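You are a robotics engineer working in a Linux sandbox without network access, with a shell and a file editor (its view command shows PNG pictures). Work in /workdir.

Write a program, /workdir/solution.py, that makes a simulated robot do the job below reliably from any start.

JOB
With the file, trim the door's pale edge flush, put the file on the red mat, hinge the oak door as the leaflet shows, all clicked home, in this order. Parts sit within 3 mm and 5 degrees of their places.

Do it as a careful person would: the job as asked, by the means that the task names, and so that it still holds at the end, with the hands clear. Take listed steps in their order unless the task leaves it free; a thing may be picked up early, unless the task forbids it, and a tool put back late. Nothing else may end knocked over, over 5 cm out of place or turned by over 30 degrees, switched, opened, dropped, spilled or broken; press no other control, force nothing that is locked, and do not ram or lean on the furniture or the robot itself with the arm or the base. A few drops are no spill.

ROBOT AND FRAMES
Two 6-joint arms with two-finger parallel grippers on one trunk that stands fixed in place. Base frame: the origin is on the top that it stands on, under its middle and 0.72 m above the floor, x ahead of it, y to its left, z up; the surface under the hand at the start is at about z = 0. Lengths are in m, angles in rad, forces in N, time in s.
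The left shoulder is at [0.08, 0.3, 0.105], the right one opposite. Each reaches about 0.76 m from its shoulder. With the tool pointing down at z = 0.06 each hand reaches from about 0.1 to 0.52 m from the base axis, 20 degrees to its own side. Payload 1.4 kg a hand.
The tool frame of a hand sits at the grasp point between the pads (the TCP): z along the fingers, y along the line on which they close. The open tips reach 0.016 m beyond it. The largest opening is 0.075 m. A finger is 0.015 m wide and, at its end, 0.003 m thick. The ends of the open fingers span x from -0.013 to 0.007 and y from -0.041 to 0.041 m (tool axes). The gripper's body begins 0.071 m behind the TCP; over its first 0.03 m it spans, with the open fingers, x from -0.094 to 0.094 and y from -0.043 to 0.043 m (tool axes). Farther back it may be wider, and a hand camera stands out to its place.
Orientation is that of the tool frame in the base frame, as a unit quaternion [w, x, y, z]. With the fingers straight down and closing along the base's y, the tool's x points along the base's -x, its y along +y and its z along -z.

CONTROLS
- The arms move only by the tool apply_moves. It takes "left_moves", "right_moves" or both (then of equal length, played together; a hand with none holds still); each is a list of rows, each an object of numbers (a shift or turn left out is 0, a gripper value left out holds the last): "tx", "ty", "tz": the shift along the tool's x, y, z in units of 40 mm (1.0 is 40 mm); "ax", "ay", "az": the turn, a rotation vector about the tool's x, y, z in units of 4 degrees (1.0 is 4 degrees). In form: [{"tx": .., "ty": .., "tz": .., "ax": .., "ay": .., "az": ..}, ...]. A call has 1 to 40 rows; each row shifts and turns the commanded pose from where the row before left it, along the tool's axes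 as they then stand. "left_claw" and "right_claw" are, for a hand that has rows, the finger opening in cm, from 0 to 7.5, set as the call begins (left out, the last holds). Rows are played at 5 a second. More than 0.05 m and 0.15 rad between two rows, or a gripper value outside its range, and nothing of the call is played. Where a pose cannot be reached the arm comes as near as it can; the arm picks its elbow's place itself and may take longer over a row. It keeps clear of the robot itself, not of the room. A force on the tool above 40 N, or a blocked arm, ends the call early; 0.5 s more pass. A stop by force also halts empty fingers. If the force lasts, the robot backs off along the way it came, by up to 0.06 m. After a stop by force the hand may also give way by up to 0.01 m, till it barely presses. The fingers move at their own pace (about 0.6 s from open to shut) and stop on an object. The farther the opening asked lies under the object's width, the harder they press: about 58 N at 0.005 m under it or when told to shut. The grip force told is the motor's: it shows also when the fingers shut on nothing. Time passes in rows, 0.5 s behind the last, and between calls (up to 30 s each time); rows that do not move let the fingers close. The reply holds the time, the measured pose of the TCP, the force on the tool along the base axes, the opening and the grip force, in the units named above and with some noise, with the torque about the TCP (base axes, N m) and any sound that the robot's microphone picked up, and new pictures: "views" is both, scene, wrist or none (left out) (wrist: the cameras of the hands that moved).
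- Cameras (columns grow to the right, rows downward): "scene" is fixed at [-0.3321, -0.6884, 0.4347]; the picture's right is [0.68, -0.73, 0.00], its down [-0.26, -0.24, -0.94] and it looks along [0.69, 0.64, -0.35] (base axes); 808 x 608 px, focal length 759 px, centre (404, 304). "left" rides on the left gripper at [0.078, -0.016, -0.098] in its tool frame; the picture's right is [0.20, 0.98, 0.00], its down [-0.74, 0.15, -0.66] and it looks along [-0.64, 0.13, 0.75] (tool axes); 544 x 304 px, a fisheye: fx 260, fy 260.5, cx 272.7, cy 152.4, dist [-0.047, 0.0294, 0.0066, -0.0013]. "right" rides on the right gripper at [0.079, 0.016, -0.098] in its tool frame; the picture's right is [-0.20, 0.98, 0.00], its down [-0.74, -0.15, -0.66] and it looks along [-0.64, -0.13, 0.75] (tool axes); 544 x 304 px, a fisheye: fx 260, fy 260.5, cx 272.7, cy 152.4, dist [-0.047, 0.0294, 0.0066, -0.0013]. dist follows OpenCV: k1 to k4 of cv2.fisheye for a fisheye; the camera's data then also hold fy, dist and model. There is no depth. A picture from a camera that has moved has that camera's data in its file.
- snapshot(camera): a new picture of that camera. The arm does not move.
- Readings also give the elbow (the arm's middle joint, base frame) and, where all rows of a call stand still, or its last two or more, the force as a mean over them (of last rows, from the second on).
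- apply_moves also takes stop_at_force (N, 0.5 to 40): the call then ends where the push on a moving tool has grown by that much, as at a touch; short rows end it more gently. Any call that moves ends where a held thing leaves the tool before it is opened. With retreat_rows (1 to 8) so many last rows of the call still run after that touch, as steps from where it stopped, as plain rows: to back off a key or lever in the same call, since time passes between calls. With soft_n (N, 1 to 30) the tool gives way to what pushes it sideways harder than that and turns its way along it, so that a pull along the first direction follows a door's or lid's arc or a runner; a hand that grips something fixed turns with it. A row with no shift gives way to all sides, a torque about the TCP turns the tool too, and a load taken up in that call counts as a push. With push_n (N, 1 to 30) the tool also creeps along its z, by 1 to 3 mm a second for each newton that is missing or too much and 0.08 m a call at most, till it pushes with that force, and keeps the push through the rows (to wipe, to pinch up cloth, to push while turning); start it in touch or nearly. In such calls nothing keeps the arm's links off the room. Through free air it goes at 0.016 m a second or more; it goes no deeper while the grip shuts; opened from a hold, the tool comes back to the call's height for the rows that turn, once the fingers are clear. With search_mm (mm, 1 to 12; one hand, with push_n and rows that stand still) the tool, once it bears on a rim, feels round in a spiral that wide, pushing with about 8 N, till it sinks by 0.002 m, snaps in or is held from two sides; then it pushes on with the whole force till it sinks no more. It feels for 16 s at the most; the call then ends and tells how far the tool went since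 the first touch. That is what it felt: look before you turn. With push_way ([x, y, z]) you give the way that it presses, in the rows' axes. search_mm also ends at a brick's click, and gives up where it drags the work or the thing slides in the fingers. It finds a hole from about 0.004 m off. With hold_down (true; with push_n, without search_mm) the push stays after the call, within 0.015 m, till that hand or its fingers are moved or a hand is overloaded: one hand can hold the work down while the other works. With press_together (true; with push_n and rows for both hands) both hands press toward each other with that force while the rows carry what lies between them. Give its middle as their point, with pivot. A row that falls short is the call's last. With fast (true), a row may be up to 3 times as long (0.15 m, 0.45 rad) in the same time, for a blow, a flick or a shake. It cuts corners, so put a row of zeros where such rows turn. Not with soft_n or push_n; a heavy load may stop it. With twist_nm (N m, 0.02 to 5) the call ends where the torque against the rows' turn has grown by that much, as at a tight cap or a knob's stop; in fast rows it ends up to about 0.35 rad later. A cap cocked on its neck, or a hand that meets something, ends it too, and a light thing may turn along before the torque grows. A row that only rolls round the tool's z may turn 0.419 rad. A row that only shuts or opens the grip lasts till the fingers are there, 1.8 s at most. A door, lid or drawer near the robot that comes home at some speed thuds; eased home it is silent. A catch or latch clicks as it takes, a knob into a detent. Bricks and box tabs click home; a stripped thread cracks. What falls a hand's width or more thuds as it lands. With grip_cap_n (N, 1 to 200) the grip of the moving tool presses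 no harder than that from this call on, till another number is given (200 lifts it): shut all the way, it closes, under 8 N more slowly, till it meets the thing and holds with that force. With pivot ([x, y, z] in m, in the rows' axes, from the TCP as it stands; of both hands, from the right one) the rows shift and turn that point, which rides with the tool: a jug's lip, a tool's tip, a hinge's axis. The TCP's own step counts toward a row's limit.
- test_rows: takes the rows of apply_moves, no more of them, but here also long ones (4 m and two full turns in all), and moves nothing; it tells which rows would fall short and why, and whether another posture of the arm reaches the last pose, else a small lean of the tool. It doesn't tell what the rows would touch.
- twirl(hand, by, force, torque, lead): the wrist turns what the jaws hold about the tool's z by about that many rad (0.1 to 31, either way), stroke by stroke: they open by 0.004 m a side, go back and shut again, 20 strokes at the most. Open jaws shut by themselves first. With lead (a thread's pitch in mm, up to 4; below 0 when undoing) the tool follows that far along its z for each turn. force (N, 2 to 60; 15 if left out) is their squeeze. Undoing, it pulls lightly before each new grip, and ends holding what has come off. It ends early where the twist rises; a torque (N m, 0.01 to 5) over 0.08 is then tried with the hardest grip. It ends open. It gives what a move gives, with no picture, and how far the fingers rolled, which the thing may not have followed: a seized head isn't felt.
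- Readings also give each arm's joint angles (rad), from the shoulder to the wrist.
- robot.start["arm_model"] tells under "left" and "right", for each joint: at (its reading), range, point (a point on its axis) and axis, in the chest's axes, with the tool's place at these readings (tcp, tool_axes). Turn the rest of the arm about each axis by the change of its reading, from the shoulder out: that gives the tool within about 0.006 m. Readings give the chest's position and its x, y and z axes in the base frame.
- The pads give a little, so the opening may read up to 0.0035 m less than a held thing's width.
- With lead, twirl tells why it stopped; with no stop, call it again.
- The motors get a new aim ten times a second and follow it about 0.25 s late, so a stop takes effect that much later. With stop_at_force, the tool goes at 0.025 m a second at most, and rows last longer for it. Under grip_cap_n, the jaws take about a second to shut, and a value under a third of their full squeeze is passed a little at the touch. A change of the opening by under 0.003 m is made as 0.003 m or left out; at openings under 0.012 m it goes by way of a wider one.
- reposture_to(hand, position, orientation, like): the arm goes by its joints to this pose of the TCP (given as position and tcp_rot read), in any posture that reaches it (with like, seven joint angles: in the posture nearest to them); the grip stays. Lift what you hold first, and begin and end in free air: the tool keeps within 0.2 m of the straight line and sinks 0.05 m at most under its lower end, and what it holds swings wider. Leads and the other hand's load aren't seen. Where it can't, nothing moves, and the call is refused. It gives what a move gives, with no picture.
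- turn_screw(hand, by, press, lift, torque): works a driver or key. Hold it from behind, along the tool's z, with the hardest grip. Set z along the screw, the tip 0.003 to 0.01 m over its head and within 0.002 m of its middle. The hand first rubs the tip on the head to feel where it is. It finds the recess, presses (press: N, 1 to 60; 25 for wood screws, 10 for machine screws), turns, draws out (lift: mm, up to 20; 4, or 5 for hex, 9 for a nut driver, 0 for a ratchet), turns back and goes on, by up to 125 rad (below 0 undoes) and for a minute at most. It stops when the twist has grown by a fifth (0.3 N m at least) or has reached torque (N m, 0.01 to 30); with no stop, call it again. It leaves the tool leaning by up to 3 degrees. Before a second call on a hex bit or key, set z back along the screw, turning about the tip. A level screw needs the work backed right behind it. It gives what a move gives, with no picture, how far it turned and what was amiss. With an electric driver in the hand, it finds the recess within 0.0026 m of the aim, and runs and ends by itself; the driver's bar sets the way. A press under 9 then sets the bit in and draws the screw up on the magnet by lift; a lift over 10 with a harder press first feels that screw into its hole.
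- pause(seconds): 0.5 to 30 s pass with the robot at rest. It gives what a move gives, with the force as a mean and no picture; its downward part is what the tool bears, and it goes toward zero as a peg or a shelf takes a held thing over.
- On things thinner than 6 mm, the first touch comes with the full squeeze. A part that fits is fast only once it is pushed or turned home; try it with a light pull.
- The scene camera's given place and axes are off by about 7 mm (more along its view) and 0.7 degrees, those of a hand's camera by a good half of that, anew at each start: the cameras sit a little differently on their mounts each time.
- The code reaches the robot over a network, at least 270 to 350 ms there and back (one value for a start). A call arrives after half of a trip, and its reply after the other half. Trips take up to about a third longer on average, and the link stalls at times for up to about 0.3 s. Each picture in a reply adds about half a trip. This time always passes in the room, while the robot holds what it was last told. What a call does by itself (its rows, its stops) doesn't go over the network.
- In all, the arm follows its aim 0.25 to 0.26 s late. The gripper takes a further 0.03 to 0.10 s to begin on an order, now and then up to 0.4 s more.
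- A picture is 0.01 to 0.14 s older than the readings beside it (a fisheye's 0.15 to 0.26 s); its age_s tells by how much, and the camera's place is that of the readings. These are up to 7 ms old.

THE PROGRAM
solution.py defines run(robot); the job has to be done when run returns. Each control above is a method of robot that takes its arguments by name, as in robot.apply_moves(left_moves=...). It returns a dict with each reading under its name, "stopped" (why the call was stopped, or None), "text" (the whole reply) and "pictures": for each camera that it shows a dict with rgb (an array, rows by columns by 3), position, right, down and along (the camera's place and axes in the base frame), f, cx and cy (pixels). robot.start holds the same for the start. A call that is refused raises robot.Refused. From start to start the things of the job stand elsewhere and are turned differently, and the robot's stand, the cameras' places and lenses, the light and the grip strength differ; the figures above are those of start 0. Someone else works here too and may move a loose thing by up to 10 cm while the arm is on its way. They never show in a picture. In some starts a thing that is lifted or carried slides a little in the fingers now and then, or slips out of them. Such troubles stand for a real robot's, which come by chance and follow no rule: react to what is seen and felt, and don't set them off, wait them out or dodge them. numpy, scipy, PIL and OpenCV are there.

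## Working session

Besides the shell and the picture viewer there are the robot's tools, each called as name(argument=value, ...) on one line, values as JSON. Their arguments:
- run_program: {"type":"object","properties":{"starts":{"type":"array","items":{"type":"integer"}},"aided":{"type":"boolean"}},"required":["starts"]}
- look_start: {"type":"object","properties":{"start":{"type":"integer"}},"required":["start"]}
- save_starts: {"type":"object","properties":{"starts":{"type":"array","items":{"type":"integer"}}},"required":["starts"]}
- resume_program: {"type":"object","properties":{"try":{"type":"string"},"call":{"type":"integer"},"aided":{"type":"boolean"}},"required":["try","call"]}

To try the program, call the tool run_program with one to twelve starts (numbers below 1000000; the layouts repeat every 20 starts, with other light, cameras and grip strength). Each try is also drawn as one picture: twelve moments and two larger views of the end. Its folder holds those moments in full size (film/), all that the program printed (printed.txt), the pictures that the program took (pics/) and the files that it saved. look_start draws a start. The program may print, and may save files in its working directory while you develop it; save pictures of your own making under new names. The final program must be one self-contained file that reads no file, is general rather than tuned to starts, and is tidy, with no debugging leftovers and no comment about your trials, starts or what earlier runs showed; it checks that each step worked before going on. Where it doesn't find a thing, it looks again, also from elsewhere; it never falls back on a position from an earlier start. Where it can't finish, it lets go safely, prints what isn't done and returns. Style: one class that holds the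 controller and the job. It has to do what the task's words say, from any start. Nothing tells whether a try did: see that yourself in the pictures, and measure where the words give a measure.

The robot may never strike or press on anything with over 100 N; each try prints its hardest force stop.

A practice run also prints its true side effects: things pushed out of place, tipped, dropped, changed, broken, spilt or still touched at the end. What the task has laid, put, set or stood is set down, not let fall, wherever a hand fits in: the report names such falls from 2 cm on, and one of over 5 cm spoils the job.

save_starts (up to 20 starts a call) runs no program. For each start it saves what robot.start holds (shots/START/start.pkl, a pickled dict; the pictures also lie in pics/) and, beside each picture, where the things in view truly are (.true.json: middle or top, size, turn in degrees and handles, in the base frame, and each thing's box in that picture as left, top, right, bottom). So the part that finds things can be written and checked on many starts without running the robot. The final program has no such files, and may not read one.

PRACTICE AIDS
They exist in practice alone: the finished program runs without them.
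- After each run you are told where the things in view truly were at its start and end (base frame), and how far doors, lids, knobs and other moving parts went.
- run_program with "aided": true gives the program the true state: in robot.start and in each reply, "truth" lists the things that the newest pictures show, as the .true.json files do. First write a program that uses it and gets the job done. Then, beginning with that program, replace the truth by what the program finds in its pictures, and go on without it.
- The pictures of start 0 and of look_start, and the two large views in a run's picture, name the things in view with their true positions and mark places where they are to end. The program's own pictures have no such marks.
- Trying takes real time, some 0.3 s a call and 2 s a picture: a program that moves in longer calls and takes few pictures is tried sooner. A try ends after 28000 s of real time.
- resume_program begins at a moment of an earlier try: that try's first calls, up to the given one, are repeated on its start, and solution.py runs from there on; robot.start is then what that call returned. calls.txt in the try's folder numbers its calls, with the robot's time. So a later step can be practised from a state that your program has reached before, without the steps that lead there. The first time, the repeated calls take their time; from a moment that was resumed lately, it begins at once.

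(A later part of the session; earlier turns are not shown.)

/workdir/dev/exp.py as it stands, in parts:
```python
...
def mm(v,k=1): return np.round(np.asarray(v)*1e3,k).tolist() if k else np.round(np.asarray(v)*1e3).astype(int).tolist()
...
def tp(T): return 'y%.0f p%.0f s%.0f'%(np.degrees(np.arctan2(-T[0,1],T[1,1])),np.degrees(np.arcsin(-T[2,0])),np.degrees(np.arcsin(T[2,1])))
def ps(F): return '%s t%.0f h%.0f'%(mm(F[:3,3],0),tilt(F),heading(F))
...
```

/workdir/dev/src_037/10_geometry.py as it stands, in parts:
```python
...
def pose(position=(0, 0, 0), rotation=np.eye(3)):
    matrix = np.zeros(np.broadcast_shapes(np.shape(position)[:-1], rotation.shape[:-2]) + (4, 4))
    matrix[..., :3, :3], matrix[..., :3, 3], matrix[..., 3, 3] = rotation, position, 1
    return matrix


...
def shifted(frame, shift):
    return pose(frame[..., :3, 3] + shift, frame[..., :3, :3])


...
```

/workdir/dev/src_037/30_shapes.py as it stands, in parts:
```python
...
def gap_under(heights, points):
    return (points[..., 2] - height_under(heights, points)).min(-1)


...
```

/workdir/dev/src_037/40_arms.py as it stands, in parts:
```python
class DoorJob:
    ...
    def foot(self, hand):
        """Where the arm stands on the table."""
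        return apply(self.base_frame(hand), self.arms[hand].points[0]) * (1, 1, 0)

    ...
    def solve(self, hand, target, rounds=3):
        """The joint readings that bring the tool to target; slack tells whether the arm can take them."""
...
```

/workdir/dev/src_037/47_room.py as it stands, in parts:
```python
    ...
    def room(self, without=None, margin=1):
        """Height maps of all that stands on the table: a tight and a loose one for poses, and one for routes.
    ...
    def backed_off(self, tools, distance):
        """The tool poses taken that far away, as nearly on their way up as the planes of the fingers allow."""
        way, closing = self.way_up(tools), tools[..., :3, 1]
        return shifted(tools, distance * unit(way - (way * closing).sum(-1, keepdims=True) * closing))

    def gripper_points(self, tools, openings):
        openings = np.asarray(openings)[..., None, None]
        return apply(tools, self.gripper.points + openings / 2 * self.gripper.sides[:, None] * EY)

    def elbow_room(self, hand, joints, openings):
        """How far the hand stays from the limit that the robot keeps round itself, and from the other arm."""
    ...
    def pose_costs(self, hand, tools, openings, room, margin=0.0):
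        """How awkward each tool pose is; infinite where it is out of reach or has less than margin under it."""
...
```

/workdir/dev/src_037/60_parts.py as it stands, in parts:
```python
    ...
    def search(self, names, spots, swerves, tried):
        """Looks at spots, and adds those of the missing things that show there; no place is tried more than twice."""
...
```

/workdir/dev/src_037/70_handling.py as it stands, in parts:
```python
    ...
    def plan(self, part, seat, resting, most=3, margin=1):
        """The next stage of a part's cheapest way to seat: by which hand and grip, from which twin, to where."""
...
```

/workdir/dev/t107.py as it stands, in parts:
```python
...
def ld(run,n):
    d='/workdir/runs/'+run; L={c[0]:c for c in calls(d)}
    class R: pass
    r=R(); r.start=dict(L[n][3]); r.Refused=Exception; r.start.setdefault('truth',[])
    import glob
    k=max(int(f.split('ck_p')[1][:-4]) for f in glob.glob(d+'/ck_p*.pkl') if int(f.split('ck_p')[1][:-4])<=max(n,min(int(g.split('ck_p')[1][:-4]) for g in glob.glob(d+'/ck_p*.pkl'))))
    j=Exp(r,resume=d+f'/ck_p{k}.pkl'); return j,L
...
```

```bash
cd /workdir/dev; cat src/30_shapes.py
```

```text
# ---------------------------------------------------------------------- the shapes of things


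def rectangle(x_from, x_to, half_width):
    return [(x_to, half_width), (x_from, half_width), (x_from, -half_width), (x_to, -half_width)]


def circle(radius, x=0.0, count=20):
    return ring((x, 0, 0), radius, count)[0][:, :2]


def prism(outline, low, high, shade=0, axes=np.eye(3)):
    """A convex solid along the third of axes; its shade is 1 if it is pale, -1 if it is dark and 0 if it mirrors."""
    bottom, top = (np.c_[outline, np.full(len(outline), z)] @ axes for z in (low, high))
    normals = np.vstack([unit(np.cross(np.roll(top, -1, 0) - top, axes[2])), axes[2], -axes[2]])
    edges = [line(rim[i - 1], rim[i], 0.002) for rim in (bottom, top) for i in range(len(rim))]
    rims = sum(len(points) for points, _ in edges)
    edges += [line(first, second, 0.002) for first, second in zip(bottom, top)]
    points, tangents = (np.vstack(part) for part in zip(*edges))
    return Record(normals=normals, offsets=(normals * np.vstack([top, top[0], bottom[0]])).sum(1),
                  points=points, tangents=tangents, corners=np.vstack([bottom, top]), shade=shade,
                  sharp=(np.arange(len(points)) < rims) | (len(outline) < 12))


def front_of(solids, points, way):
    """For sight lines through points, along way to the eye: how far ahead the nearest surface is, and its shade."""
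    ahead, shade = np.full(len(points), -np.inf), np.zeros(len(points))
    for solid in solids:
        slopes = solid.normals @ way + 1e-12
        steps = (solid.offsets - points @ solid.normals.T) / slopes
        enter, leave = steps[:, slopes < 0].max(1), steps[:, slopes > 0].min(1)
        nearer = (enter < leave) & (leave > ahead)
        ahead[nearer], shade[nearer] = leave[nearer], solid.shade
    return ahead, shade


def edge_table(solids, count, middle, radius):
    """For each way of looking, in steps of 10 degrees, count points within radius of middle on the edges that show.

    A row holds the point, the way across the edge to its paler side, the length that it stands
    for (mm), and whether the paler side is known.
    """
    points, tangents = np.vstack([s.points for s in solids]), np.vstack([s.tangents for s in solids])
    near = length(points - middle) <= radius
    points, tangents, sharp = points[near], tangents[near], np.concatenate([solid.sharp for solid in solids])[near]
    table = np.zeros((19, 36, count, 8), np.float32)
    for row, column in np.ndindex(19, 36):
        way = turn_about(EZ, 10.0 * column) @ turn_about(EY, 10.0 * row + 0.1) @ EZ
        across = np.cross(tangents, way)
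        (first, shade), (second, other) = (front_of(solids, points + side * 1e-4 * unit(across), way) for side in (1, -1))
        rim = np.minimum(first, second) < -0.01
        shown = (np.maximum(first, second) < np.where(sharp, 0.0008, 0.002)) & (sharp | rim)
        weights = 2 * length(across) * shown * np.where(rim | (shade != other), 1, np.where(shade < 0, 0.15, 0.6))
        picked = np.searchsorted(np.cumsum(weights), (np.arange(count) + 0.5) / count * weights.sum())
        table[row, column] = np.c_[points, unit(across) * np.where(shade < other, -1, 1)[:, None],
                                   np.full(len(points), weights.sum() / count), shade != other][picked]
    return table


def make_grips(choices, turns):
    """Tool poses, with their widths and costs, on a part that looks the same in so many turns about z.

    A choice gives the line that the fingers close on, the width, the point between the pads, how far
    the tips reach beyond it and stand back from it, and a cost; the tool may be at any angle round that line.
    """
    frames = []
    for closing, _, middle, (depth, back), _ in choices:
        along = np.eye(3)[np.flatnonzero(closing == 0)[-1]]
        angles = np.arange(0.0, 360 / turns if abs(closing[2]) == 1 else 360, 4.0)
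        rotations = turn_about(closing, angles) @ np.c_[np.cross(closing, along), closing, along]
        frames.append(pose(middle, rotations) @ pose((0.3 * depth - 0.0015 + back, 0, depth - TIP[2])))
    widths, costs = (np.repeat([choice[i] for choice in choices], [len(some) for some in frames]) for i in (1, 4))
    return Record(frames=np.concatenate(frames), widths=widths, costs=costs)


def make_shape(name, solids, count, rests, turns, grips, focus=None):
    """A kind of thing, which looks the same in so many turns about z.

    The keys of rests are the angles about x in which it can lie, the values the cost of leaving it so on its way.
    Focus is the middle and radius of the piece that is sought in pictures, if that is not all of it.
    """
    corners, costs = np.vstack([solid.corners for solid in solids]), list(rests.values())
    rests, twins = turn_about(EX, np.array(list(rests), float)), turn_about(EZ, np.arange(turns) * 360.0 / turns)
    middle, radius = focus or ((corners.min(0) + corners.max(0)) / 2, length(np.ptp(corners, axis=0)) / 2)
    return Record(name=name, solids=solids, table=edge_table(solids, count, middle, radius), corners=corners,
                  outline=np.vstack([corners] + [solid.points[::6] for solid in solids]),
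                  middle=middle, radius=radius,
                  rests=rests, rest_costs=costs, ups=(rests[:, 2] @ twins).reshape(-1, 3), twins=pose(rotation=twins),
                  grips=make_grips(grips, turns))


def make_shapes():
    """Each part's origin lies on the face that it is seated with."""
    flange = [(0.018, 0.017), (-0.001, 0.032), (-0.0185, 0.032), (-0.0185, -0.032), (-0.001, -0.032), (0.018, -0.017)]
    hinge = [prism(circle(0.017), -0.011, 0), prism(flange, 0, 0.0026),
             prism(rectangle(-0.0128, 0.011, 0.0104), 0.0026, FLANGE_TOP, -1),
             prism(rectangle(-0.0036, 0.0085, 0.006), FLANGE_TOP, 0.0126),
             prism(rectangle(0.0085, 0.069, 0.0075), 0.008, ARM_TOP - 0.0002),
             prism(rectangle(SLOT_X - 0.0102, SLOT_X + 0.0105, 0.003), ARM_TOP - 0.0002, ARM_TOP),
             prism(circle(0.0035, 0.0635, 12), ARM_TOP - 0.0002, ARM_TOP)]
    hinge += [prism(circle(HOLE_RADIUS, HOLE_X - CUP_X, 12) + (0, y), 0.0026, FLANGE_TOP, -1) for y in (-HOLE_Y, HOLE_Y)]
    hinge_grips = [(closing, 0.015, (x, 0, 0.016), (0.005, 0), cost)
                   for closing in (EY, -EY) for x, cost in ((0.017, 0), (0.024, 0.4), (0.034, 1.5))]
    pin = [prism(circle(0.0065), 0, 0.0095, 1), prism(circle(0.0022, count=12), -0.0117, 0, 1)]
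    pin_grips = [(EY, 0.013, (0, 0, 0.0055), reach, cost)
                 for reach, cost in (((0.0035, 0), 0), ((0.0016, 0), 0.4), ((0.0012, 0.002), 3.2))]
    pin_grips += [(closing, 0.022, (0, 0, -0.001), (0.004, 0), ROUGH) for closing in (EZ, -EZ)]
    pin_grips += [(turn_about(EX, askew) @ EY, 0.015, (0, 0, 0.005), (0.0016, 0), 3.5 + abs(askew) / 25)
                  for askew in (-50.0, -32.0, -16.0, 16.0, 32.0, 50.0)]
    cover = [prism(rectangle(-0.0182, 0.0182, 0.0079), 0, 0.0073, -1),
             prism(rectangle(-0.01, 0.01, 0.0025), -0.0061, 0, -1)]
    cover_grips = [(closing, width, (0, 0, z), (depth, 0), cost + more)
                   for closing, width, cost in ((EY, 0.016, 0), (EX, 0.037, ROUGH))
                   for z, depth, more in ((0.0042, 0.0024, 0), (0.0053, 0.0013, 0.5))]
    cover_grips += [(EX, 0.037, (0, y, 0.0045), (0.0015, 0.0035), 3.5) for y in (-0.004, 0, 0.004)]
    cover_grips += [(closing, 0.0135, (0, 0, 0.0006), (0.002, 0), 3.5) for closing in (EZ, -EZ)]
    along_x = np.array([EY, EZ, EX])
    blade = [(0.1885, 0.0118), (-0.06, 0.0118), (-0.0746, 0.005), (-0.0746, -0.005), (-0.06, -0.0118), (0.1885, -0.0118)]
    file = [prism(blade, -0.0027, 0.0027), prism(circle(0.0073, count=12), -0.086, -0.0746, 1, along_x),
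            prism(circle(0.0105, count=12), -0.14, -0.086, -1, along_x),
            prism(circle(0.011, count=12), -0.1885, -0.14, -1, along_x)]
    file_grips = [(closing, width, (x, 0, 0), (depth, 0), cost) for closing in (EY, -EY) for width, x, depth, cost in
                  ((0.025, FILE_GRIP, 0.0055, 0), (0.025, FILE_GRIP, 0.0012, 1), (0.025, -0.02, 0.0012, 1.2),
                   (0.022, -0.1, 0.006, 1.5))]
    return {"file": make_shape("file", file, 100, {0: 2}, 1, file_grips, (-0.078 * EX, 0.028)),
            "hinge": make_shape("hinge", hinge, 160, {0: 2}, 1, hinge_grips),
            "pin": make_shape("pin", pin, 50, {0: 2, 90: 2, 180: 2}, 24, pin_grips),
            "cover": make_shape("cover", cover, 64, {0: 2, 41: 5, 90: 2, 180: 2}, 2, cover_grips)}


def make_gripper():
    """Points on the outside of the shut gripper, the side (1, -1 or 0) to which each one opens, and the room it needs."""
    levels = np.array([16, 13, 10, 6, 1, -5, -13, -22, -32, -43, -57, -72]) / 1000
    z, share, outer, side = combinations(levels, (0, 0.5, 1), (0, 1), (1, -1))
    table = np.array(FINGER)[::-1].T
    back, front, thick = (np.interp(z, table[0], column) for column in table[1:])
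    body = np.c_[tuple(combinations((-0.097, -0.06, -0.025, 0.014), (-0.047, 0, 0.047), (-0.068, -0.1)))]
    wrist = np.c_[tuple(combinations((-0.085, -0.005), (-0.04, 0.04), (-0.15, -0.22)))]
    ways = unit(np.c_[tuple(combinations(*[(-1, 0, 1)] * 3))])
    camera = 0.022 * ways + (0.078, 0, -0.098) + 0.016 * np.sign(ways) * EY
    points = np.vstack([np.c_[back + share * (front - back), side * outer * thick, z], body, wrist, camera])
    return Record(points=points, sides=np.r_[side, np.zeros(len(points) - len(side))],
                  margins=0.04 * np.clip(TIP[2] - 0.01 - points[:, 2] + 0.5 * np.abs(points[:, 0]), 0, None))


def map_cells(points):
    return (points[..., 1::-1] - MAP_CORNER[::-1]) * 1000


def height_under(heights, points):
    cells = np.clip(np.rint(map_cells(points)).astype(np.int32), 0, (MAP_SIZE[1] - 1, MAP_SIZE[0] - 1))
    return heights[cells[..., 1], cells[..., 0]]


def draw_level(heights, outline, height, middle=(0, 0)):
    cells = np.rint(map_cells(np.add(outline, middle)) * 16).astype(np.int32)
    cv2.fillConvexPoly(heights, cv2.convexHull(cells), height, shift=4)


def make_floor():
    """The heights of table, board and door. Holes are drawn wide, so that their parts fit in with ease."""
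    floor = np.zeros(MAP_SIZE, np.float32)
    draw_level(floor, rectangle(-BOARD_HALF[0], *BOARD_HALF), BOARD_TOP)
    draw_level(floor, rectangle(-MAT_HALF[0], *MAT_HALF), MAT_TOP, (0, MAT_Y))
    for x, y in zip(*combinations((-0.1, 0.1), (-0.15, 0.15))):
        draw_level(floor, rectangle(-0.016, 0.016, 0.016), 0.041, (DOOR_X + x, y))
    draw_level(floor, rectangle(-DOOR_HALF[0], *DOOR_HALF), DOOR_TOP, (DOOR_X, 0))
    for y in (CUP_Y, -CUP_Y):
        draw_level(floor, circle(CUP_RADIUS + 0.002), 0.038, (CUP_X, y))
        for side in (HOLE_Y, -HOLE_Y):
            draw_level(floor, circle(0.004), 0.041, (HOLE_X, y + side))
    for middle in HOLDERS["hinge"]:
        draw_level(floor, circle(CUP_RADIUS + 0.002), 0.006, middle)
        draw_level(floor, rectangle(0.053, 0.063, 0.005), 0.026, middle)
    for middle in HOLDERS["pin"]:
        draw_level(floor, circle(0.004), 0.005, middle)
    for middle in HOLDERS["cover"]:
        draw_level(floor, rectangle(-0.012, 0.012, 0.004), 0.011, middle)
    return floor


def widened(heights, cells):
    disc = cv2.getStructuringElement(cv2.MORPH_ELLIPSE, (2 * abs(cells) + 1,) * 2)
    return (cv2.dilate if cells > 0 else cv2.erode)(heights, disc)


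def gap_under(heights, points):
    return (points[..., 2] - height_under(heights, points)).min(-1)


def dropped(shape, frames, floor):
    """The part's poses, raised or lowered until it touches the floor."""
    return shifted(frames, -gap_under(floor, apply(frames, shape.corners))[..., None] * EZ)


def laid_file(spots, yaws, floor):
    """The poses in which the file comes to rest with its middle over spots; yaws are in degrees."""
    along, turns = np.linspace(-0.1885, 0.1885, 36), turn_about(EZ, yaws)
    tops = height_under(floor, apply(pose(spots, turns), np.outer(along, EX))) + np.where(along < -0.086, 0.0108, 0.0027)
    back, front = along[along < FILE_BALANCE, None], along[along > FILE_BALANCE]
    slopes = (tops[:, None, len(back):] - tops[:, :len(back), None]) / (front - back)
    heights = (tops[:, :len(back), None] + slopes * (FILE_BALANCE - back)).reshape(len(tops), -1)
    slopes = slopes.reshape(len(tops), -1)[np.arange(len(tops)), heights.argmax(1)]
    return pose(np.c_[spots[:, :2], heights.max(1) - slopes * FILE_BALANCE], turns @ turn_about(EY, -np.degrees(np.arctan(slopes))))


def filing_contact(yaw):
    """The point of the blade, just beyond the fingers, that bears on the door's edge."""
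    ahead = 0.006 + 0.0045 / np.cos(np.radians(yaw))
    return np.stack(np.broadcast_arrays(FILE_GRIP + ahead, -0.0125 * np.sign(yaw), -0.003), -1)


def filing_pose(y, yaw):
    """The file with its tip a little raised, on the edge at y or as near to that as it can go without running off.

    At the door's corner it keeps farther back, so that the fingers do not catch on that.
    """
    y = np.sign(yaw) * np.minimum(np.sign(yaw) * y, DOOR_HALF[1] - 0.022)
    edge = np.stack(np.broadcast_arrays(EDGE_X - 0.003 * (np.sign(yaw) * y < -0.12), y, DOOR_TOP), -1)
    tilt = np.minimum(3.5, 5 * np.cos(np.radians(yaw)))
    return pose(edge, turn_about(EZ, yaw) @ turn_about(EY, -tilt)) @ pose(-filing_contact(yaw))


# ---------------------------------------------------------------------- fitting shapes to pictures


def make_window(view, spot, radius, boxes=(BOARD_BOX, DOOR_BOX)):
    """What a view shows round spot, as a plain camera would see it: edge maps at three blurs.

    A map holds the way to the paler side, as long as the edge is sure, and how far the sight reaches.
    """
    eye, focal = view.frame[:3, 3], 300.0
    along = unit(spot - eye)
    right = unit(np.cross(view.frame[:3, 1], along))
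    frame = pose(eye, np.c_[right, np.cross(along, right), along])
    half = int(min(focal * radius / length(spot - eye), 160)) + 6
    steps = np.arange(-half, half + 1) / focal
    rays = plane_grid(steps, steps, 1.0).transpose(1, 0, 2) @ frame[:3, :3].T
    pixels = project(view, eye + rays)
    colours = sample(view.rgb, pixels, mode=cv2.INTER_CUBIC).astype(np.float32)
    light = cv2.GaussianBlur(colours, (0, 0), 5) + 12
    reach = np.min([box_entry(eye, rays, *box) for box in boxes], 0).clip(0, 2) + 0.001 if boxes else 2
    free = 1 - cv2.dilate(sample(view.gripper, pixels, 1, cv2.INTER_NEAREST), np.ones((5, 5), np.uint8))
    maps = []
    for blur in (3.0, 1.7, 0.9):
        smooth = cv2.GaussianBlur(colours, (0, 0), blur)
        slope = (cv2.Scharr(smooth, -1, 1, 0) + 1j * cv2.Scharr(smooth, -1, 0, 1)) * (blur + 1) / 16 / light
        way = np.sqrt((slope ** 2).mean(-1))
        way *= np.where((way * slope[..., 2].conj()).real < 0, -1, 1) * free
        way /= cv2.dilate(np.abs(way), np.ones((int(3 * blur) | 3,) * 2, np.uint8)) + 0.05
        maps.append(np.dstack([way.real, way.imag, reach * free]).astype(np.float32))
    return Record(back=inverse(frame), focal=focal, half=half, maps=maps, colours=colours)


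def edge_match(shape, window, frames, level):
    """For each pose of the part: the length of its edges that the window confirms, and of those in sight (mm)."""
    local = (window.back @ frames).astype(np.float32)
    way = unit(-(apply(local, shape.middle)[:, None] @ local[:, :3, :3])[:, 0])
    rows = shape.table[np.rint(np.degrees(np.arccos(way[:, 2].clip(-1, 1))) / 10).astype(int),
                       np.rint(np.degrees(np.arctan2(way[:, 1], way[:, 0])) / 10).astype(int) % 36]
    rows = rows[:, ::1 if level else 2]
    points, across = apply(local, rows[..., :3]), rows[..., 3:6] @ local[:, :2, :3].transpose(0, 2, 1)
    found = sample(window.maps[level], points[..., :2] * (window.focal / points[..., 2:]) + window.half)
    along = found[..., 0] * across[..., 0] + found[..., 1] * across[..., 1]
    along = np.where(rows[..., 7] > 0, np.maximum(along, 0), np.abs(along))
    weights = rows[..., 6] * (points[..., 2] < found[..., 2]) * (1 if level else 2)
    return (weights * along ** 3 / (found[..., 0] ** 2 + found[..., 1] ** 2 + 1e-6)).sum(1), weights.sum(1)


def fit_score(shape, windows, frames, level):
    return sum(np.dot((1, -0.3), edge_match(shape, window, frames, level)) for window in windows)


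def best_turn(shape, view, pivot, axis, frame, angles, boxes=()):
    """The one of the angles (degrees) about axis through pivot that suits the view best, that pose and its share."""
    frames = pose(pivot, turn_about(axis, angles)) @ shifted(frame, -pivot)
    middles = apply(frames, shape.middle)
    windows = [make_window(view, middles.mean(0), shape.radius + length(np.ptp(middles, axis=0)) / 2, boxes)]
    best = np.argmax(sum(fit_score(shape, windows, frames, level) for level in (1, 2)) - 0.3 * np.abs(angles).clip(0, 30))
    return angles[best], frames[best], fit_score(shape, windows, frames[[best]], 2)[0] / shape.table[..., 6].sum(-1).mean()


def rest_cost(shape, frames, floor, ground):
    """Counts against poses that sink into the floor, float or hang over the ground, lean or are upside down."""
    corners, give = apply(frames, shape.corners), 0.06 * shape.radius
    gaps = -gap_under(floor, corners) - give, gap_under(ground, corners) - give, gap_under(ground, frames[:, None, :3, 3]) - 0.018
    lean = np.degrees(np.arccos((frames[:, 2, :3] @ shape.ups.T).max(1).clip(-1, 1)))
    faults = (2000, 1000, 2000) @ np.clip(gaps, 0, 0.008) + np.minimum(lean / 3, 3) + 2 * (frames[:, 2, 2] < -0.9)
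    return shape.radius * 80 * faults


def fit_shape(shape, windows, frames, cost, random, freedom=np.ones(6), stages=((0, 40), (1, 14), (2, 5), (2, 2))):
    """Climbs from the best of these poses to the one that suits the windows; returns it and its score."""
    for stage, (level, keep) in enumerate(stages):
        scores = fit_score(shape, windows, frames, level) - cost(frames)
        best = np.argsort(-scores)[:keep]
        frames, scores, brood = frames[best], scores[best], 160 // len(best) + 4
        for _ in range(8):
            sizes = 0.003 * 0.55 ** stage * random.uniform(0.3, 1, (len(frames), brood, 1)) ** 2
            twists = random.normal(size=(len(frames), brood, 6)) * sizes * np.repeat([1, 1.2 / shape.radius], 3)
            twists[:, ::2] *= (1, 1, 0, 0, 0, 1)
            middles = frames @ pose(shape.middle)
            tried = (nudged(middles[:, None], twists * freedom) @ pose(-shape.middle)).reshape(-1, 4, 4)
            results = (fit_score(shape, windows, tried, level) - cost(tried)).reshape(-1, brood)
            better = results.max(1) > scores
            frames[better] = tried[np.arange(len(frames)) * brood + results.argmax(1)][better]
            scores = np.maximum(scores, results.max(1))
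    return frames[scores.argmax()], scores.max()


def rest_guesses(shape, rest, spot, spread, count, floor, random):
    """Poses in which the part might lie within spread of spot."""
    leans = random.normal(size=(count, 3)) * (0.28, 0.28, 0) * (random.random((count, 1)) < 0.5)
    rotations = turn_about(EZ, random.uniform(0, 360, count)) @ turn(leans) @ rest
    middles = spot + random.uniform(-spread, spread, (count, 3))
    return dropped(shape, pose(middles - rotations @ shape.middle, rotations), floor)


def levelled(shape, frame):
    """A fitted pose without the small lean that a fit leaves; a round part's y axis is laid level."""
    if len(shape.twins) > 2:
        side = unit(np.cross(frame[:3, 2], EZ + 1e-5 * EX))
        frame = pose(frame[:3, 3], np.c_[np.cross(side, frame[:3, 2]), side, frame[:3, 2]])
    ups = shape.ups @ frame[:3, :3].T
    lean, rolls = np.cross(ups[ups[:, 2].argmax()], EZ), len(shape.twins) > 2 and abs(frame[2, 2]) < 0.5
    if length(lean) > 0.003 * (1 + rolls) / (shape.radius + 0.004):
        return frame
    return nudged(frame @ pose(shape.middle), np.r_[0, 0, 0, lean]) @ pose(-shape.middle)


def in_sight(view, spots):
    """Whether neither the gripper nor the board hides these spots from the view."""
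    eye, spots = view.frame[:3, 3], np.asarray(spots)
    hidden = sample(view.gripper, project(view, spots).reshape((1, 1, 2) if spots.ndim == 1 else (len(spots), -1, 2)),
                    1, cv2.INTER_NEAREST).reshape(spots.shape[:-1])
    return (hidden == 0) & unblocked(eye, spots)


def unblocked(eyes, spots):
    return np.minimum(box_entry(eyes, spots - eyes, *BOARD_BOX), box_entry(eyes, spots - eyes, *DOOR_BOX)) > 1


def grid_colours(view, grid):
    """The logarithms of the colours that the view shows on a grid, and where it shows them."""
    colours = np.log(cv2.GaussianBlur(sample(view.smooth, project(view, grid)), (0, 0), 1.1) + 12)
    return colours, in_sight(view, grid) & (length(grid - view.frame[:3, 3]) < 0.42)


def file_match(views, frames, inner, outer):
    """How well the views show a black handle and a grey blade at each pose, by samples that far to both sides."""
    along = np.r_[-0.2, np.linspace(-0.18, -0.094, 6), -0.078, -0.068, np.linspace(-0.05, 0.15, 9)]
    dark = np.select([along < -0.19, along < -0.086, along < -0.06], [-0.6, 1, -0.6], 0.1)
    points, total, count = apply(frames, np.outer(along, EX)), 0, 0
    for view in views:
        across = unit(np.cross(frames[:, None, :3, 0], points - view.frame[:3, 3]))
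        narrow = np.where(along[:, None] < -0.06, across, frames[:, None, :3, 1])
        colours = np.log(view.smooth + 12)
        marks = np.dstack([colours[..., 0], 2 * (colours[..., 0] - colours[..., 2]), view.gripper]).astype(np.float32)
        found = np.array([sample(marks, project(view, points + step), (0, 0, 1))
                          for step in (inner * narrow, -inner * narrow, outer * across, -outer * across)])
        seen = (found[..., 2].max(0) == 0) & (length(points - view.frame[:3, 3]) < 0.45)
        contrast = np.clip(found[2:].min(0) - found[:2].max(0), 0, 1) - 0.25
        total, count = total + seen * (contrast[..., 0] * dark + 0.6 * contrast[..., 1] * (along > -0.06)), count + seen
    return np.where(count > 0, total / np.maximum(count, 1), -0.12).sum(1) / 9


def ridge_heights(view, ys):
    """How much a pale line stands out along the door's near edge at each of ys, and whether the view can tell."""
    edge, steps = np.stack(np.broadcast_arrays(EDGE_X, ys, DOOR_TOP), 1), np.arange(-0.0035, 0.0061, 0.0005)
    sight = unit(edge - view.frame[:3, 3])
    grid = edge[:, None] + steps[:, None] * unit(np.cross(sight, EY))[:, None]
    light = np.log(cv2.blur(sample(view.smooth, project(view, grid))[..., 1], (1, 5)) + 8)
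    before, behind = np.minimum.accumulate(light, 1), np.minimum.accumulate(light[:, ::-1], 1)[:, ::-1]
    free = in_sight(view, grid - 0.01 * sight[:, None]).all(1) & (sight[:, 0] > 0.27)
    return (light - np.maximum(before, behind))[:, 4:-5].max(1), cv2.erode(np.uint8(free), np.ones((9, 1)))[:, 0] > 0


def blobs(view, grid, shade):
    """Small pale or dark patches on the grid that are less brown than wood, as (strength, spot)."""
    colours, seen = grid_colours(view, grid)
    image = shade * (colours[..., 2] if shade > 0 else colours.mean(2))
    around = np.maximum(*(cv2.morphologyEx(image, cv2.MORPH_OPEN, np.ones(size)) for size in ((27, 1), (1, 27))))
    if seen.sum() < 100:
        return []
    brown = colours[..., 0] - colours[..., 2]
    neutral = np.clip((max(np.percentile(brown[seen], 90), 0.45) - brown - 0.06) / 0.1, 0, 1)
    strength = cv2.GaussianBlur((image - around) * neutral * cv2.erode(np.uint8(seen), None), (0, 0), 2 - shade / 2)
    known = sample(cv2.erode(view.blocked, np.ones((7, 7), np.uint8)), project(view, grid), 1, cv2.INTER_NEAREST)
    peaks = (strength == cv2.dilate(strength, np.ones((9, 9)))) & (strength > 0.08) & (known == 0)
    return list(zip(strength[peaks], grid[peaks]))
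```

```bash
cd /workdir/dev; grep -A8 "PLAN pin \[-18[0-9], 2[45]" ../runs/0[23]*_start*/trace.txt | cut -c9-220 | grep -v "037_" ; cat > t112.py <<'E'
from t107 import *
j,L=ld('037_start241',203)
part=[p for p in j.parts if p.shape.name=='pin' and not p.seated][0]
print(ps(part.pose), 'foot',j.foot('left'))
sh=part.shape; room=j.room(part)
F=part.pose@sh.twins
T=(F[:,None]@sh.grips.frames).reshape(-1,4,4); W=np.tile(sh.grips.widths,len(F)); C=np.tile(sh.grips.costs,len(F))
ok=(T[:,2,2]<-.62)&(np.abs(T[:,2,1])<.55); T,W,C=T[ok],W[ok]+.009,C[ok]
c=j.pose_costs('left',T,W,room); o=np.argsort(c+C+3*np.abs(T[:,2,1]))[:40]
for i in o:
    if not np.isfinite(c[i]): break
    P=j.gripper_points(T[i],W[i])-np.outer(j.gripper.margins,EZ)
    B=j.backed_off(T[i],.03)
    g=[gap_under(room[0],P+s*(B-T[i])[:3,3]) for s in np.linspace(0,1,7)]
    fr=[j.elbow_room('left',j.solve('left',shifted(T[i],s*EZ)),W[i]) for s in (0,.01,.02,.03)]
    print('%.1f'%c[i],C[i].round(1),tp(T[i]),mm((B-T[i])[:3,3],0),mm(g,0),'vertical free',mm(fr,0))
E
OMP_NUM_THREADS=1 python -W ignore t112.py
```

```text
031_start161/trace.txt:203 PLAN pin [-185, 249, 11] t0 h75 c 9.1 left g13/3.2 y0 p-32 s0 -> [-50, 290, 30] t0 h-90 y-90 p-32 s0 stage
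031_start161/trace.txt-204 v79 hover pin [-185, 249, 11] t0 h0 share 0.51 err [0.5, -0.4, -1.1] t0 y-127.0 moved [-0.1, -0.4, 0.0, 0.0, 0.0, 0.0]
031_start161/trace.txt-209  shut miss [-3.3, 0.4, 2.8, 0.2, 1.2, 0.2] w 0.0113
031_start161/trace.txt-218 v82 examine pin [-49, 291, 29] t0 h-10 share 0.24 err [0.1, -0.1, -1.3] t0 y141.0
031_start161/trace.txt-218 PLAN pin [-49, 291, 29] t0 h-10 c 0.3 left g13/0.0 y-10 p4 s-0 -> [18, 109, 53] t0 h-45 y-45 p4 s0 final
031_start161/trace.txt-219 v83 hover pin [-48, 291, 29] t0 h-10 share 0.38 err [0.6, -0.3, -1.3] t0 y141.0 moved [0.4, -0.2, 0.0, 0.0, 0.0, 0.0]
031_start161/trace.txt-222  shut miss [0.4, 0.3, -1.4, 0.2, 0.1, 0.4] w 0.0113
031_start161/trace.txt-226 v85   shake drift [-1.8, 4.4, -0.7] seen [-1.6, 4.8, -2.1, 0.9, 0.9, 0.2] agree 0.91 err [0.4, -3.1, -2.5] t1 y106.0
031_start161/trace.txt-230 v87   shake drift [-1.1, 2.0, -0.9] seen [-1.6, 2.2, -2.0, 0.6, 0.4, -0.0] agree 0.87 err [0.7, -3.1, -2.4] t1 y106.0

034_start41/trace.txt:139 PLAN pin [-185, 249, 11] t0 h69 c 10.5 left g15/4.1 y-6 p2 s16 -> [-55, 200, 30] t0 h-60 y-60 p2 s16 stage
034_start41/trace.txt-140 v55 hover pin [-185, 249, 11] t0 h-6 share 0.39 err [0.8, 0.0, -1.1] t0 y-127.0 moved [0.2, 0.0, 0.0, 0.0, 0.0, 0.0]
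034_start41/trace.txt-145  shut miss [-0.7, -0.7, 0.4, 0.0, 0.3, -0.0] w 0.0114
034_start41/trace.txt-154 v58 examine pin [-55, 189, 24] t90 h-114 share 0.40 err [0.6, -0.8, 0.5] t91 y158.0
034_start41/trace.txt-154 PLAN pin [-55, 189, 24] t90 h-114 c 5.6 left g13/0.0 y66 p-2 s0 -> [50, 385, 24] t90 h-30 y15 p-2 s0 stage
034_start41/trace.txt-155 v59 hover pin [-55, 189, 24] t90 h-114 share 0.34 err [0.8, -1.0, 0.5] t91 y158.0 moved [0.2, -0.2, 0.0, -0.0, 0.0, 0.0]
034_start41/trace.txt-158  shut miss [0.2, 0.0, 0.7, -0.0, -0.4, -0.0] w 0.0114
034_start41/trace.txt-167 v62 examine pin [50, 384, 25] t90 h-166 share 0.47 err [0.2, -1.3, 0.4] t91 y107.0
034_start41/trace.txt-167 PLAN pin [50, 384, 25] t90 h-166 c 2.9 left g13/0.4 y14 p42 s0 -> [18, 109, 53] t0 h60 y60 p-48 s0 final

[-185, 249, 12] t0 h-8 foot [-0.25  0.32  0.  ]
2.5 4.1 y-8 p-6 s16 [13, -9, 25] [0, 2, 3, 6, 9, 14, 18] vertical free [23, 20, 19, 19]
2.2 4.8 y-23 p2 s32 [13, -19, 19] [5, 5, 6, 6, 4, 6, 9] vertical free [10, 11, 13, 13]
4.0 4.1 y7 p13 s16 [17, -5, 24] [0, -2, 2, 5, 8, 12, 16] vertical free [9, 9, 10, 12]
4.0 4.1 y7 p17 s16 [18, -5, 24] [1, -2, 2, 5, 7, 11, 15] vertical free [6, 7, 8, 9]
2.6 4.8 y-23 p-2 s32 [12, -19, 20] [3, 2, 5, 6, 4, 6, 9] vertical free [12, 13, 14, 14]
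3.3 4.8 y-8 p8 s32 [17, -15, 20] [2, 0, -1, 0, 2, 6, 8] vertical free [10, 15, 16, 16]
3.3 4.8 y-8 p12 s32 [18, -15, 19] [3, 2, -2, 0, 2, 5, 8] vertical free [8, 12, 15, 15]
3.3 4.8 y-8 p15 s32 [18, -14, 19] [6, 2, -2, 0, 2, 4, 7] vertical free [5, 9, 12, 15]
3.5 4.8 y-23 p5 s32 [14, -19, 19] [6, 7, 6, 6, 4, 5, 8] vertical free [7, 8, 11, 13]
3.9 4.8 y-8 p5 s32 [16, -15, 20] [0, -2, -1, 0, 3, 6, 9] vertical free [13, 18, 16, 16]
```

```bash
cd /workdir/dev; cat > t113.py <<'E'
import glob,re,numpy as np
for f in sorted(glob.glob('/workdir/runs/03[3-7]_*/trace.txt')):
    L=open(f).read().split('\n'); plan=''
    for i,l in enumerate(L):
        if 'PLAN' in l: plan=l
        m=re.search(r'shut miss \[(.*)\] w ([\d.]+)',l)
        if m:
            v=np.array([float(x) for x in m[1].split(',')])
            if np.linalg.norm(v[:3])>3.8: print(f[14:26],v[:3],m[2],'|',plan[:75],'|',L[i+1][:90])
E
python t113.py
```

```text
034_start42/ [-0.4 -4.1  4.9] 0.0112 | 114 PLAN pin [-185, 390, 10] t0 h6 c 1.4 left g13/0.0 y6 p8 s0 -> [18, 109, | 124 v53   touch [-0.0, 1.8, -3.9] agree 0.88 err [1.4, -0.9, -1.3] t3 y-34.0
034_start71/ [-0.3  0.2  4.1] 0.0113 | 77 PLAN pin [0, 255, 17] t0 h139 c 2.0 right g13/0.4 y49 p32 s0 -> [18, -10 | 86    yaw -0.085 -0.5 0.118
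034_start74/ [1.  1.9 3.5] 0.0115 | 231 PLAN pin [18, 61, 58] t0 h45 c 0.5 right g13/0.0 y45 p12 s0 -> [18, 61, | 239 v92   shake drift [0.3, 0.6, 0.2] seen [0.8, 0.4, 0.8, 0.2, -0.1, -0.0] agree 0.93 err
034_start74/ [ 1.3 -1.9  5. ] 0.0115 | 259 PLAN pin [-122, 284, 28] t180 h42 c 8.6 left g13/0.4 y-138 p-44 s-0 ->  | 275 v100 examine pin [-91, -91, 56] t90 h105 share 0.47 err [0.5, 0.3, 0.1] t91 y-165.0
034_start77/ [ 0.4 -0.1  4. ] 0.0152 | 34 PLAN hinge [-119, 234, 18] t0 h-0 c 1.3 right g15/0.0 y-0 p24 s0 -> [28, | 43 v32  in hand [0.5, -0.8, 1.9] share 0.23 agree 0.94 [25, -86, 66] t3 h-0 err [-0.1, 0.8
034_start77/ [-0.7  1.4  6.8] 0.0114 | 66 PLAN pin [0, 254, 17] t0 h-48 c 1.8 right g13/0.4 y57 p28 s-0 -> [18, -1 | 75    yaw -0.085 -1.0 0.142
034_start80/ [1.1 3.  7.8] 0.0149 | 51 PLAN hinge [27, 85, 50] t0 h30 c 0.7 right g15/0.0 y30 p16 s-0 -> [28, - | 60 v39  in hand [2.7, -3.5, 5.9] share 0.17 agree 0.94 [24, -84, 71] t6 h0 err [-1.8, 1.1,
034_start85/ [1.3 1.1 5.8] 0.0 | 118 PLAN pin [-223, 154, 8] t90 h171 c 7.2 left g13/0.4 y-9 p-10 s15 -> [-1 | 129 v54 examine pin [-225, 153, 9] t90 h173 share 0.49 err [0.3, -1.7, 3.1] t91 y-96.0
034_start85/ [1.5 1.1 4.9] 0.0113 | 146 PLAN pin [-125, 285, 24] t90 h136 c 2.9 left g13/0.4 y136 p-46 s0 -> [1 | 156 v61   touch [1.3, 0.5, 1.2] agree 0.94 err [1.8, -0.2, 0.8] t3 y-122.0
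034_start99/ [ 8.8 -5.7 14.5] 0.0036 | 272 PLAN pin [-124, 284, 28] t180 h163 c 8.7 left g13/0.4 y-137 p-44 s-0 -> | 283 v91 examine pin [-112, 277, 28] t180 h-88 share 0.22 err [0.6, -1.4, -0.1] t180 y-124.
036_start218 [ 1.4 -0.6  3.7] 0.0151 | 153 PLAN hinge [-119, 235, 18] t0 h0 c 2.0 left g15/0.0 y0 p36 s0 -> [28, - | 162 v61  in hand [0.2, -1.0, 0.3] share 0.16 agree 0.96 [25, -83, 67] t1 h-0 err [-1.9, -0
036_start230 [-2.6  4.2  7.4] 0.0 | 140 PLAN hinge [-53, 448, 16] t21 h-70 c 6.3 left g15/0.0 y-69 p-25 s-21 -> | 151 v55 examine hinge [-65, 456, 11] t0 h-73 share 0.32 err [0.9, -1.5, 0.7] t1 y-163.0
036_start237 [-0.4  0.5  4.6] 0.0152 | 180 PLAN hinge [-119, 235, 18] t0 h-0 c 1.3 right g15/0.0 y-0 p24 s0 -> [28 | 188 v96  in hand [-0.6, -2.5, -1.4] share 0.19 agree 0.95 [25, -85, 67] t1 h0 err [-1.2, 0
036_start239 [0.2 1.4 5.8] 0.0151 | 120 PLAN hinge [-119, 235, 18] t0 h0 c 1.5 right g15/0.0 y0 p28 s0 -> [28,  | 128 v47  in hand [0.6, -1.2, -0.8] share 0.19 agree 0.98 [23, -84, 68] t1 h0 err [-0.6, 0.
037_start170 [3.8 1.6 0.7] 0.0221 |  | 44    stretch [-0.15 -0.1 ] 42.5 3.073
037_start170 [ 3.9 -0.4 -7.2] 0.0 | 194 PLAN hinge [-53, 448, 16] t22 h-70 c 6.6 left g15/0.0 y-69 p-29 s-21 -> | 205 v72 examine hinge [-66, 426, 26] t0 h1 share -0.05 err [32.3, 0.1, 15.5] t1 y173.0
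037_start237 [1.1 0.6 4.8] 0.0152 | 135 PLAN hinge [-119, 235, 18] t0 h-0 c 1.3 right g15/0.0 y-0 p24 s-0 -> [2 | 144 v62  in hand [1.0, -0.4, -0.2] share 0.22 agree 0.96 [25, -86, 65] t0 h-0 err [-1.3, -
037_start241 [-9.8  5.2 -7.4] 0.0 | 203 PLAN pin [-185, 249, 12] t0 h-8 c 10.9 left g15/4.1 y-8 p-6 s16 -> [-55 | 214 v68 examine pin [-200, 252, 11] t0 h-154 share -0.05 err [30.4, -59.5, 3.3] t91 y-148.
037_start248 [-2.   1.4  3.6] 0.0113 | 182 PLAN pin [0, 210, 17] t0 h51 c 1.4 right g13/0.4 y51 p24 s0 -> [18, -10 | 191    yaw -0.085 0.5 0.141
037_start251 [0.1 1.2 6. ] 0.0113 | 247 PLAN pin [-124, 284, 25] t90 h-137 c 2.9 left g13/0.4 y-136 p-46 s-0 -> | 257 v88   touch [1.1, 2.5, -2.5] agree 0.97 err [1.6, -1.2, 1.1] t2 y162.0
037_start74/ [ 1.8 -1.3  6. ] 0.0115 | 311 PLAN pin [-124, 285, 28] t180 h43 c 8.7 left g13/0.4 y-137 p-44 s-0 ->  | 327 v108 examine pin [-91, -90, 56] t90 h-75 share 0.48 err [-0.0, 1.2, 0.3] t91 y-165.0
```

```bash
cd /workdir/dev; cat build.sh; cat src/10_geometry.py src/20_pictures.py
```

```text
#!/bin/sh
cd /workdir/dev; cat src/*.py > job.py

# ---------------------------------------------------------------------- geometry
# These take single vectors and poses (4 x 4 matrices) or whole arrays of them.


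def turn(vector):
    """Rotation matrix of a rotation vector."""
    vector = np.asarray(vector, float)
    return Rotation.from_rotvec(vector.reshape(-1, 3)).as_matrix().reshape(vector.shape + (3,))


def turn_about(axis, degrees):
    return turn(np.radians(degrees)[..., None] * np.asarray(axis))


def turn_vector(matrix):
    return Rotation.from_matrix(matrix.reshape(-1, 3, 3)).as_rotvec().reshape(matrix.shape[:-1])


def length(vector):
    return np.linalg.norm(vector, axis=-1)


def unit(vector):
    return np.asarray(vector) / (length(vector)[..., None] + 1e-12)


def wrapped(angle):
    return (angle + np.pi) % (2 * np.pi) - np.pi


def pose(position=(0, 0, 0), rotation=np.eye(3)):
    matrix = np.zeros(np.broadcast_shapes(np.shape(position)[:-1], rotation.shape[:-2]) + (4, 4))
    matrix[..., :3, :3], matrix[..., :3, 3], matrix[..., 3, 3] = rotation, position, 1
    return matrix


def inverse(frame):
    back = np.swapaxes(frame[..., :3, :3], -1, -2)
    return pose(-(back @ frame[..., :3, 3:])[..., 0], back)


def apply(frame, points):
    points = np.asarray(points)
    if points.ndim == 1:
        return frame[..., :3, :3] @ points + frame[..., :3, 3]
    return points @ np.swapaxes(frame[..., :3, :3], -1, -2) + frame[..., None, :3, 3]


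def nudged(frame, twist):
    """The frame shifted by twist[:3] and turned about its own origin by twist[3:]."""
    return pose(frame[..., :3, 3] + twist[..., :3], turn(twist[..., 3:]) @ frame[..., :3, :3])


def shifted(frame, shift):
    return pose(frame[..., :3, 3] + shift, frame[..., :3, :3])


def twist_between(first, second):
    rotation = second[..., :3, :3] @ np.swapaxes(first[..., :3, :3], -1, -2)
    return np.concatenate([second[..., :3, 3] - first[..., :3, 3], turn_vector(rotation)], -1)


def squared_up(axes):
    left, _, right = np.linalg.svd(np.asarray(axes, float))
    return left @ right


def heading(frame):
    """The way of a frame's x axis, seen from above (degrees)."""
    return np.degrees(np.arctan2(frame[..., 1, 0], frame[..., 0, 0]))


def tool_pose(position, yaw=0.0, pitch=0.0):
    """Fingers down, the camera looking along yaw, then leant forward by pitch (degrees)."""
    return pose(position, turn_about(EZ, yaw) @ turn_about(-EY, pitch) @ np.diag([-1.0, 1.0, -1.0]))


def combinations(*choices):
    """A flat array for each list of choices; together they run through all combinations."""
    return [grid.ravel() for grid in np.meshgrid(*choices, indexing="ij")]


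def plane_grid(xs, ys, height):
    return np.stack(np.broadcast_arrays(xs[:, None], ys[None, :], height), -1)


def line(first, second, step):
    """Points and tangents along a straight edge."""
    first, second = np.array(first, float), np.array(second, float)
    count = max(1, round(length(second - first) / step))
    share = (np.arange(count) + 0.5) / count
    return first + share[:, None] * (second - first), np.tile(unit(second - first), (count, 1))


def ring(middle, radius, count):
    """Points and tangents round a level circle."""
    angle = np.arange(count) * 2 * np.pi / count
    return (np.asarray(middle) + radius * np.c_[np.cos(angle), np.sin(angle), 0 * angle],
            np.c_[-np.sin(angle), np.cos(angle), 0 * angle])


def box_entry(eye, rays, low, high):
    """After how many ray lengths each ray from eye enters the box; infinite where it passes by."""
    with np.errstate(all="ignore"):
        first, second = (np.array(low) - eye) / rays, (np.array(high) - eye) / rays
    enter, leave = np.minimum(first, second).max(-1), np.maximum(first, second).min(-1)
    return np.where((enter < leave) & (leave > 0), enter, np.inf)


# ---------------------------------------------------------------------- pictures


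def make_view(picture, frame=None):
    if frame is None:
        frame = pose(picture["position"], squared_up(np.array([picture[k] for k in ("right", "down", "along")]).T))
    return Record(rgb=picture["rgb"], frame=frame, dist=picture.get("dist"),
                  focal=np.array([picture["f"], picture.get("fy", picture["f"])]),
                  centre=np.array([picture["cx"], picture["cy"]]))


def project(view, points, frame=None):
    frame = view.frame if frame is None else frame
    local = (np.asarray(points, float) - frame[:3, 3]) @ frame[:3, :3]
    if view.dist is None:
        return local[..., :2] / np.maximum(local[..., 2:], 1e-3) * view.focal + view.centre
    radius = np.hypot(local[..., 0], local[..., 1]) + 1e-12
    angle = np.minimum(np.arctan2(radius, local[..., 2]), 1.5)
    bent = angle * np.polyval(np.r_[view.dist[::-1], 1], angle * angle)
    return local[..., :2] * (bent / radius)[..., None] * view.focal + view.centre


def sample(image, pixels, border=0, mode=cv2.INTER_LINEAR):
    return cv2.remap(image, np.ascontiguousarray(pixels, np.float32), None, mode, borderValue=border)


def fill_hull(mask, view, points):
    outline = cv2.convexHull(np.round(project(view, points) * 16).astype(np.int32))
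    cv2.fillConvexPoly(mask, outline, 1, shift=4)


def redness(rgb):
    """1 on the red mat, 0 on wood and everything else."""
    rgb = rgb.astype(np.float32) + 4
    ratio = (rgb[..., 0] - 2 * rgb[..., 1] + rgb[..., 2]) / rgb.sum(-1)
    return np.clip((ratio - 0.12) / 0.14, 0, 1)


def find_tip(view, guess):
    """The pixel at the very end of a dark finger, if it stands out from what is behind it."""
    corner, zoom = np.round(guess).astype(int) - 24, 4
    patch = view.rgb[corner[1]:corner[1] + 48, corner[0]:corner[0] + 48].astype(np.float32)
    patch = cv2.resize(patch, None, fx=zoom, fy=zoom, interpolation=cv2.INTER_CUBIC)
    root = patch[-12:].reshape(-1, 3)
    finger = np.median(root[root[:, 0] <= np.percentile(root[:, 0], 20)], 0)
    behind = np.median(patch[:30].reshape(-1, 3), 0) - finger
    if length(behind) < 40:
        return None
    dark = ((patch - finger) @ behind / (behind @ behind) < 0.5).astype(np.uint8)
    _, labels, stats, _ = cv2.connectedComponentsWithStats(dark)
    if len(stats) < 2:
        return None
    rows, columns = np.nonzero(labels == 1 + stats[1:, cv2.CC_STAT_AREA].argmax())
    end = rows < rows.min() + 5
    if rows.min() < 8 or np.ptp(columns[end]) > 36:
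        return None
    return (np.array([columns[end].mean(), rows.min()]) + 0.5) / zoom - 0.5 + corner


def board_edges(eye):
    """The edges of door, board and mat that show from eye: points, tangents and tints.

    A tint is the change of colour from an edge's left to its right; it is zero where any change will do.
    """
    near, far, side = DOOR_X - DOOR_HALF[0], DOOR_X + DOOR_HALF[0], DOOR_HALF[1]
    any_change, lighter, off_wood, off_red = np.zeros(3), np.ones(3) / 3, np.array([-1, 0, 1]), np.array([-0.5, 0.5, 0])
    edges = [(line((far, -side, DOOR_TOP), (far, side, DOOR_TOP), 0.004), any_change)]
    for sign in (1, -1):
        edges.append((line((near, sign * side, DOOR_TOP), (far, sign * side, DOOR_TOP), 0.004), any_change))
        edges.append((ring((CUP_X, sign * CUP_Y, DOOR_TOP), CUP_RADIUS, 24), any_change))
        edges += [(ring((HOLE_X, sign * CUP_Y + y, DOOR_TOP), HOLE_RADIUS, 8), lighter) for y in (HOLE_Y, -HOLE_Y)]
    edges += [(ring((*middle, BOARD_TOP), HOLE_RADIUS, 8), lighter) for middle in HOLDERS["pin"]]
    x, y = BOARD_HALF
    corners = np.array([(x, -0.18, 0), (x, y, 0), (-x, y, 0), (-x, -0.18, 0)])
    for first, second in zip(corners, corners[1:]):
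        outside = np.cross(unit(second - first), EZ) @ (eye - first) / eye[2]
        top = line(first + BOARD_TOP * EZ, second + BOARD_TOP * EZ, 0.005)
        edges += [(top, off_wood)] if outside < 0 else [(line(first, second, 0.005), off_wood)]
        edges += [(top, -lighter)] if outside > 0.15 else []
    corners = [(*np.add(corner, (0, MAT_Y)), MAT_TOP) for corner in rectangle(-MAT_HALF[0], *MAT_HALF)]
    edges += [(line(corners[i - 1], corners[i], 0.005), off_red) for i in range(4)]
    points, tangents, tints = (np.vstack(part) for part in zip(*[(*edge, edge[0] * 0 + tint) for edge, tint in edges]))
    entry = box_entry(eye, points - eye, (near - 0.015, -side - 0.015, 0), (far + 0.015, side + 0.015, 0.056))
    shown = (points[:, 2] == DOOR_TOP) | (entry > 0.985)
    return points[shown], tangents[shown], tints[shown]


def edge_profiles(view, frame, reach):
    """The board's edge points with their normals in the picture, their weights, and the colour change across each.

    The change is sampled in half pixels out to reach; it is negative where the view is blocked.
    """
    points, tangents, tints = board_edges(frame[:3, 3])
    pixels = project(view, points, frame)
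    stride = (project(view, points + tangents * 1e-4, frame) - pixels) * 40
    along = unit(stride)
    normals = np.c_[-along[:, 1], along[:, 0]]
    steps = np.arange(-reach - 0.5, reach + 0.75, 0.5)
    spots = pixels[:, None] + steps[None, :, None] * normals[:, None]
    colours = sum(sample(view.smooth, spots + k * along[:, None]) for k in (-1, 0, 1)) / 3
    change = (colours[:, 2:] - colours[:, :-2]) / (cv2.blur(colours, (21, 1))[:, 1:-1] + 12)
    change = np.where(tints.any(1)[:, None], (change @ tints[:, :, None])[..., 0].clip(0), length(change) / 3 ** 0.5)
    change[sample(view.blocked, spots, 1, cv2.INTER_NEAREST)[:, 1:-1] > 0] = -1e-6
    return points, normals, np.minimum(length(stride) / 4, 1), steps[1:-1], change


def strongest_edges(steps, change, spread):
    """Offset of the likeliest edge in each profile, and whether there is one."""
    rows = np.arange(len(change))
    best = (change * np.exp(-0.5 * (steps / spread) ** 2)).argmax(1)
    for _ in range(2):
        best = np.clip(best, 1, len(steps) - 2)
        best += np.stack([change[rows, best + k] for k in (-1, 0, 1)], 1).argmax(1) - 1
    best = np.clip(best, 1, len(steps) - 2)
    before, peak, after = (change[rows, best + k] for k in (-1, 0, 1))
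    offset = steps[best] + 0.25 * np.clip((before - after) / np.minimum(before - 2 * peak + after, -1e-9), -2, 2)
    return offset, (peak > 0.018) & (before >= 0) & (after >= 0) & (peak >= before) & (peak >= after)


def camera_slopes(view, frame, points, normals):
    """How far each edge point moves across its edge for a twist of the camera."""
    pixels = project(view, points, frame)
    shift = np.stack([((pixels - project(view, points + 1e-6 * axis, frame)) * normals).sum(1) / 1e-6
                      for axis in np.eye(3)], 1)
    return np.hstack([shift, np.cross(points - frame[:3, 3], shift)])


def fit_board(view, doubt, twist, reaches):
    """Moves the camera until the board's edges lie on those of the picture.

    Returns the camera's twist, its remaining doubt and the share of edge points that agree.
    """
    stiffness = np.linalg.inv(doubt)
    for reach in reaches:
        frame = nudged(view.frame, twist)
        points, normals, trust, steps, change = edge_profiles(view, frame, reach + 1)
        offsets, found = strongest_edges(steps, change, reach)
        trust = trust * (change[:, len(steps) // 2] >= 0)
        slopes, begun = camera_slopes(view, frame, points, normals), twist
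        for _ in range(5):
            miss = slopes @ (twist - begun) - offsets
            weights = 3 * found * trust / (1 + (5 * miss / reach) ** 2) ** 2
            normal = slopes.T @ (slopes * weights[:, None]) + stiffness
            twist = twist - np.linalg.solve(normal, slopes.T @ (weights * miss) + stiffness @ twist)
    agree = trust[found & (np.abs(miss) < 0.7)].sum() / max(trust.sum(), 20)
    return twist, np.linalg.inv(normal), agree


def rough_twists(view, doubt, random):
    """A few camera twists that lay the board's edges near strong edges of the picture."""
    points, normals, trust, steps, change = edge_profiles(view, view.frame, 60)
    slopes, root = camera_slopes(view, view.frame, points, normals), np.linalg.cholesky(doubt)
    strength = (trust[:, None] * change ** 2 / (change ** 2 + 0.05 ** 2)).astype(np.float32)
    draws = random.normal(size=(3000, 6))
    for blur, scatter in ((10, 0.3), (6, 0.15), (4, 0.07), (2, 0.03)):
        blurred = cv2.GaussianBlur(strength, (6 * blur + 1, 1), blur)
        columns = np.clip((draws @ root.T @ slopes.T - steps[0]) * 2, 0, len(steps) - 1).astype(int)
        scores = blurred[np.arange(len(points)), columns].sum(1) - 0.3 * (draws ** 2).sum(1)
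        best = draws[np.argsort(-scores)[:40]]
        draws = np.repeat(best, 40, 0) + scatter * random.normal(size=(1600, 6))
    return best[::10] @ root.T
```

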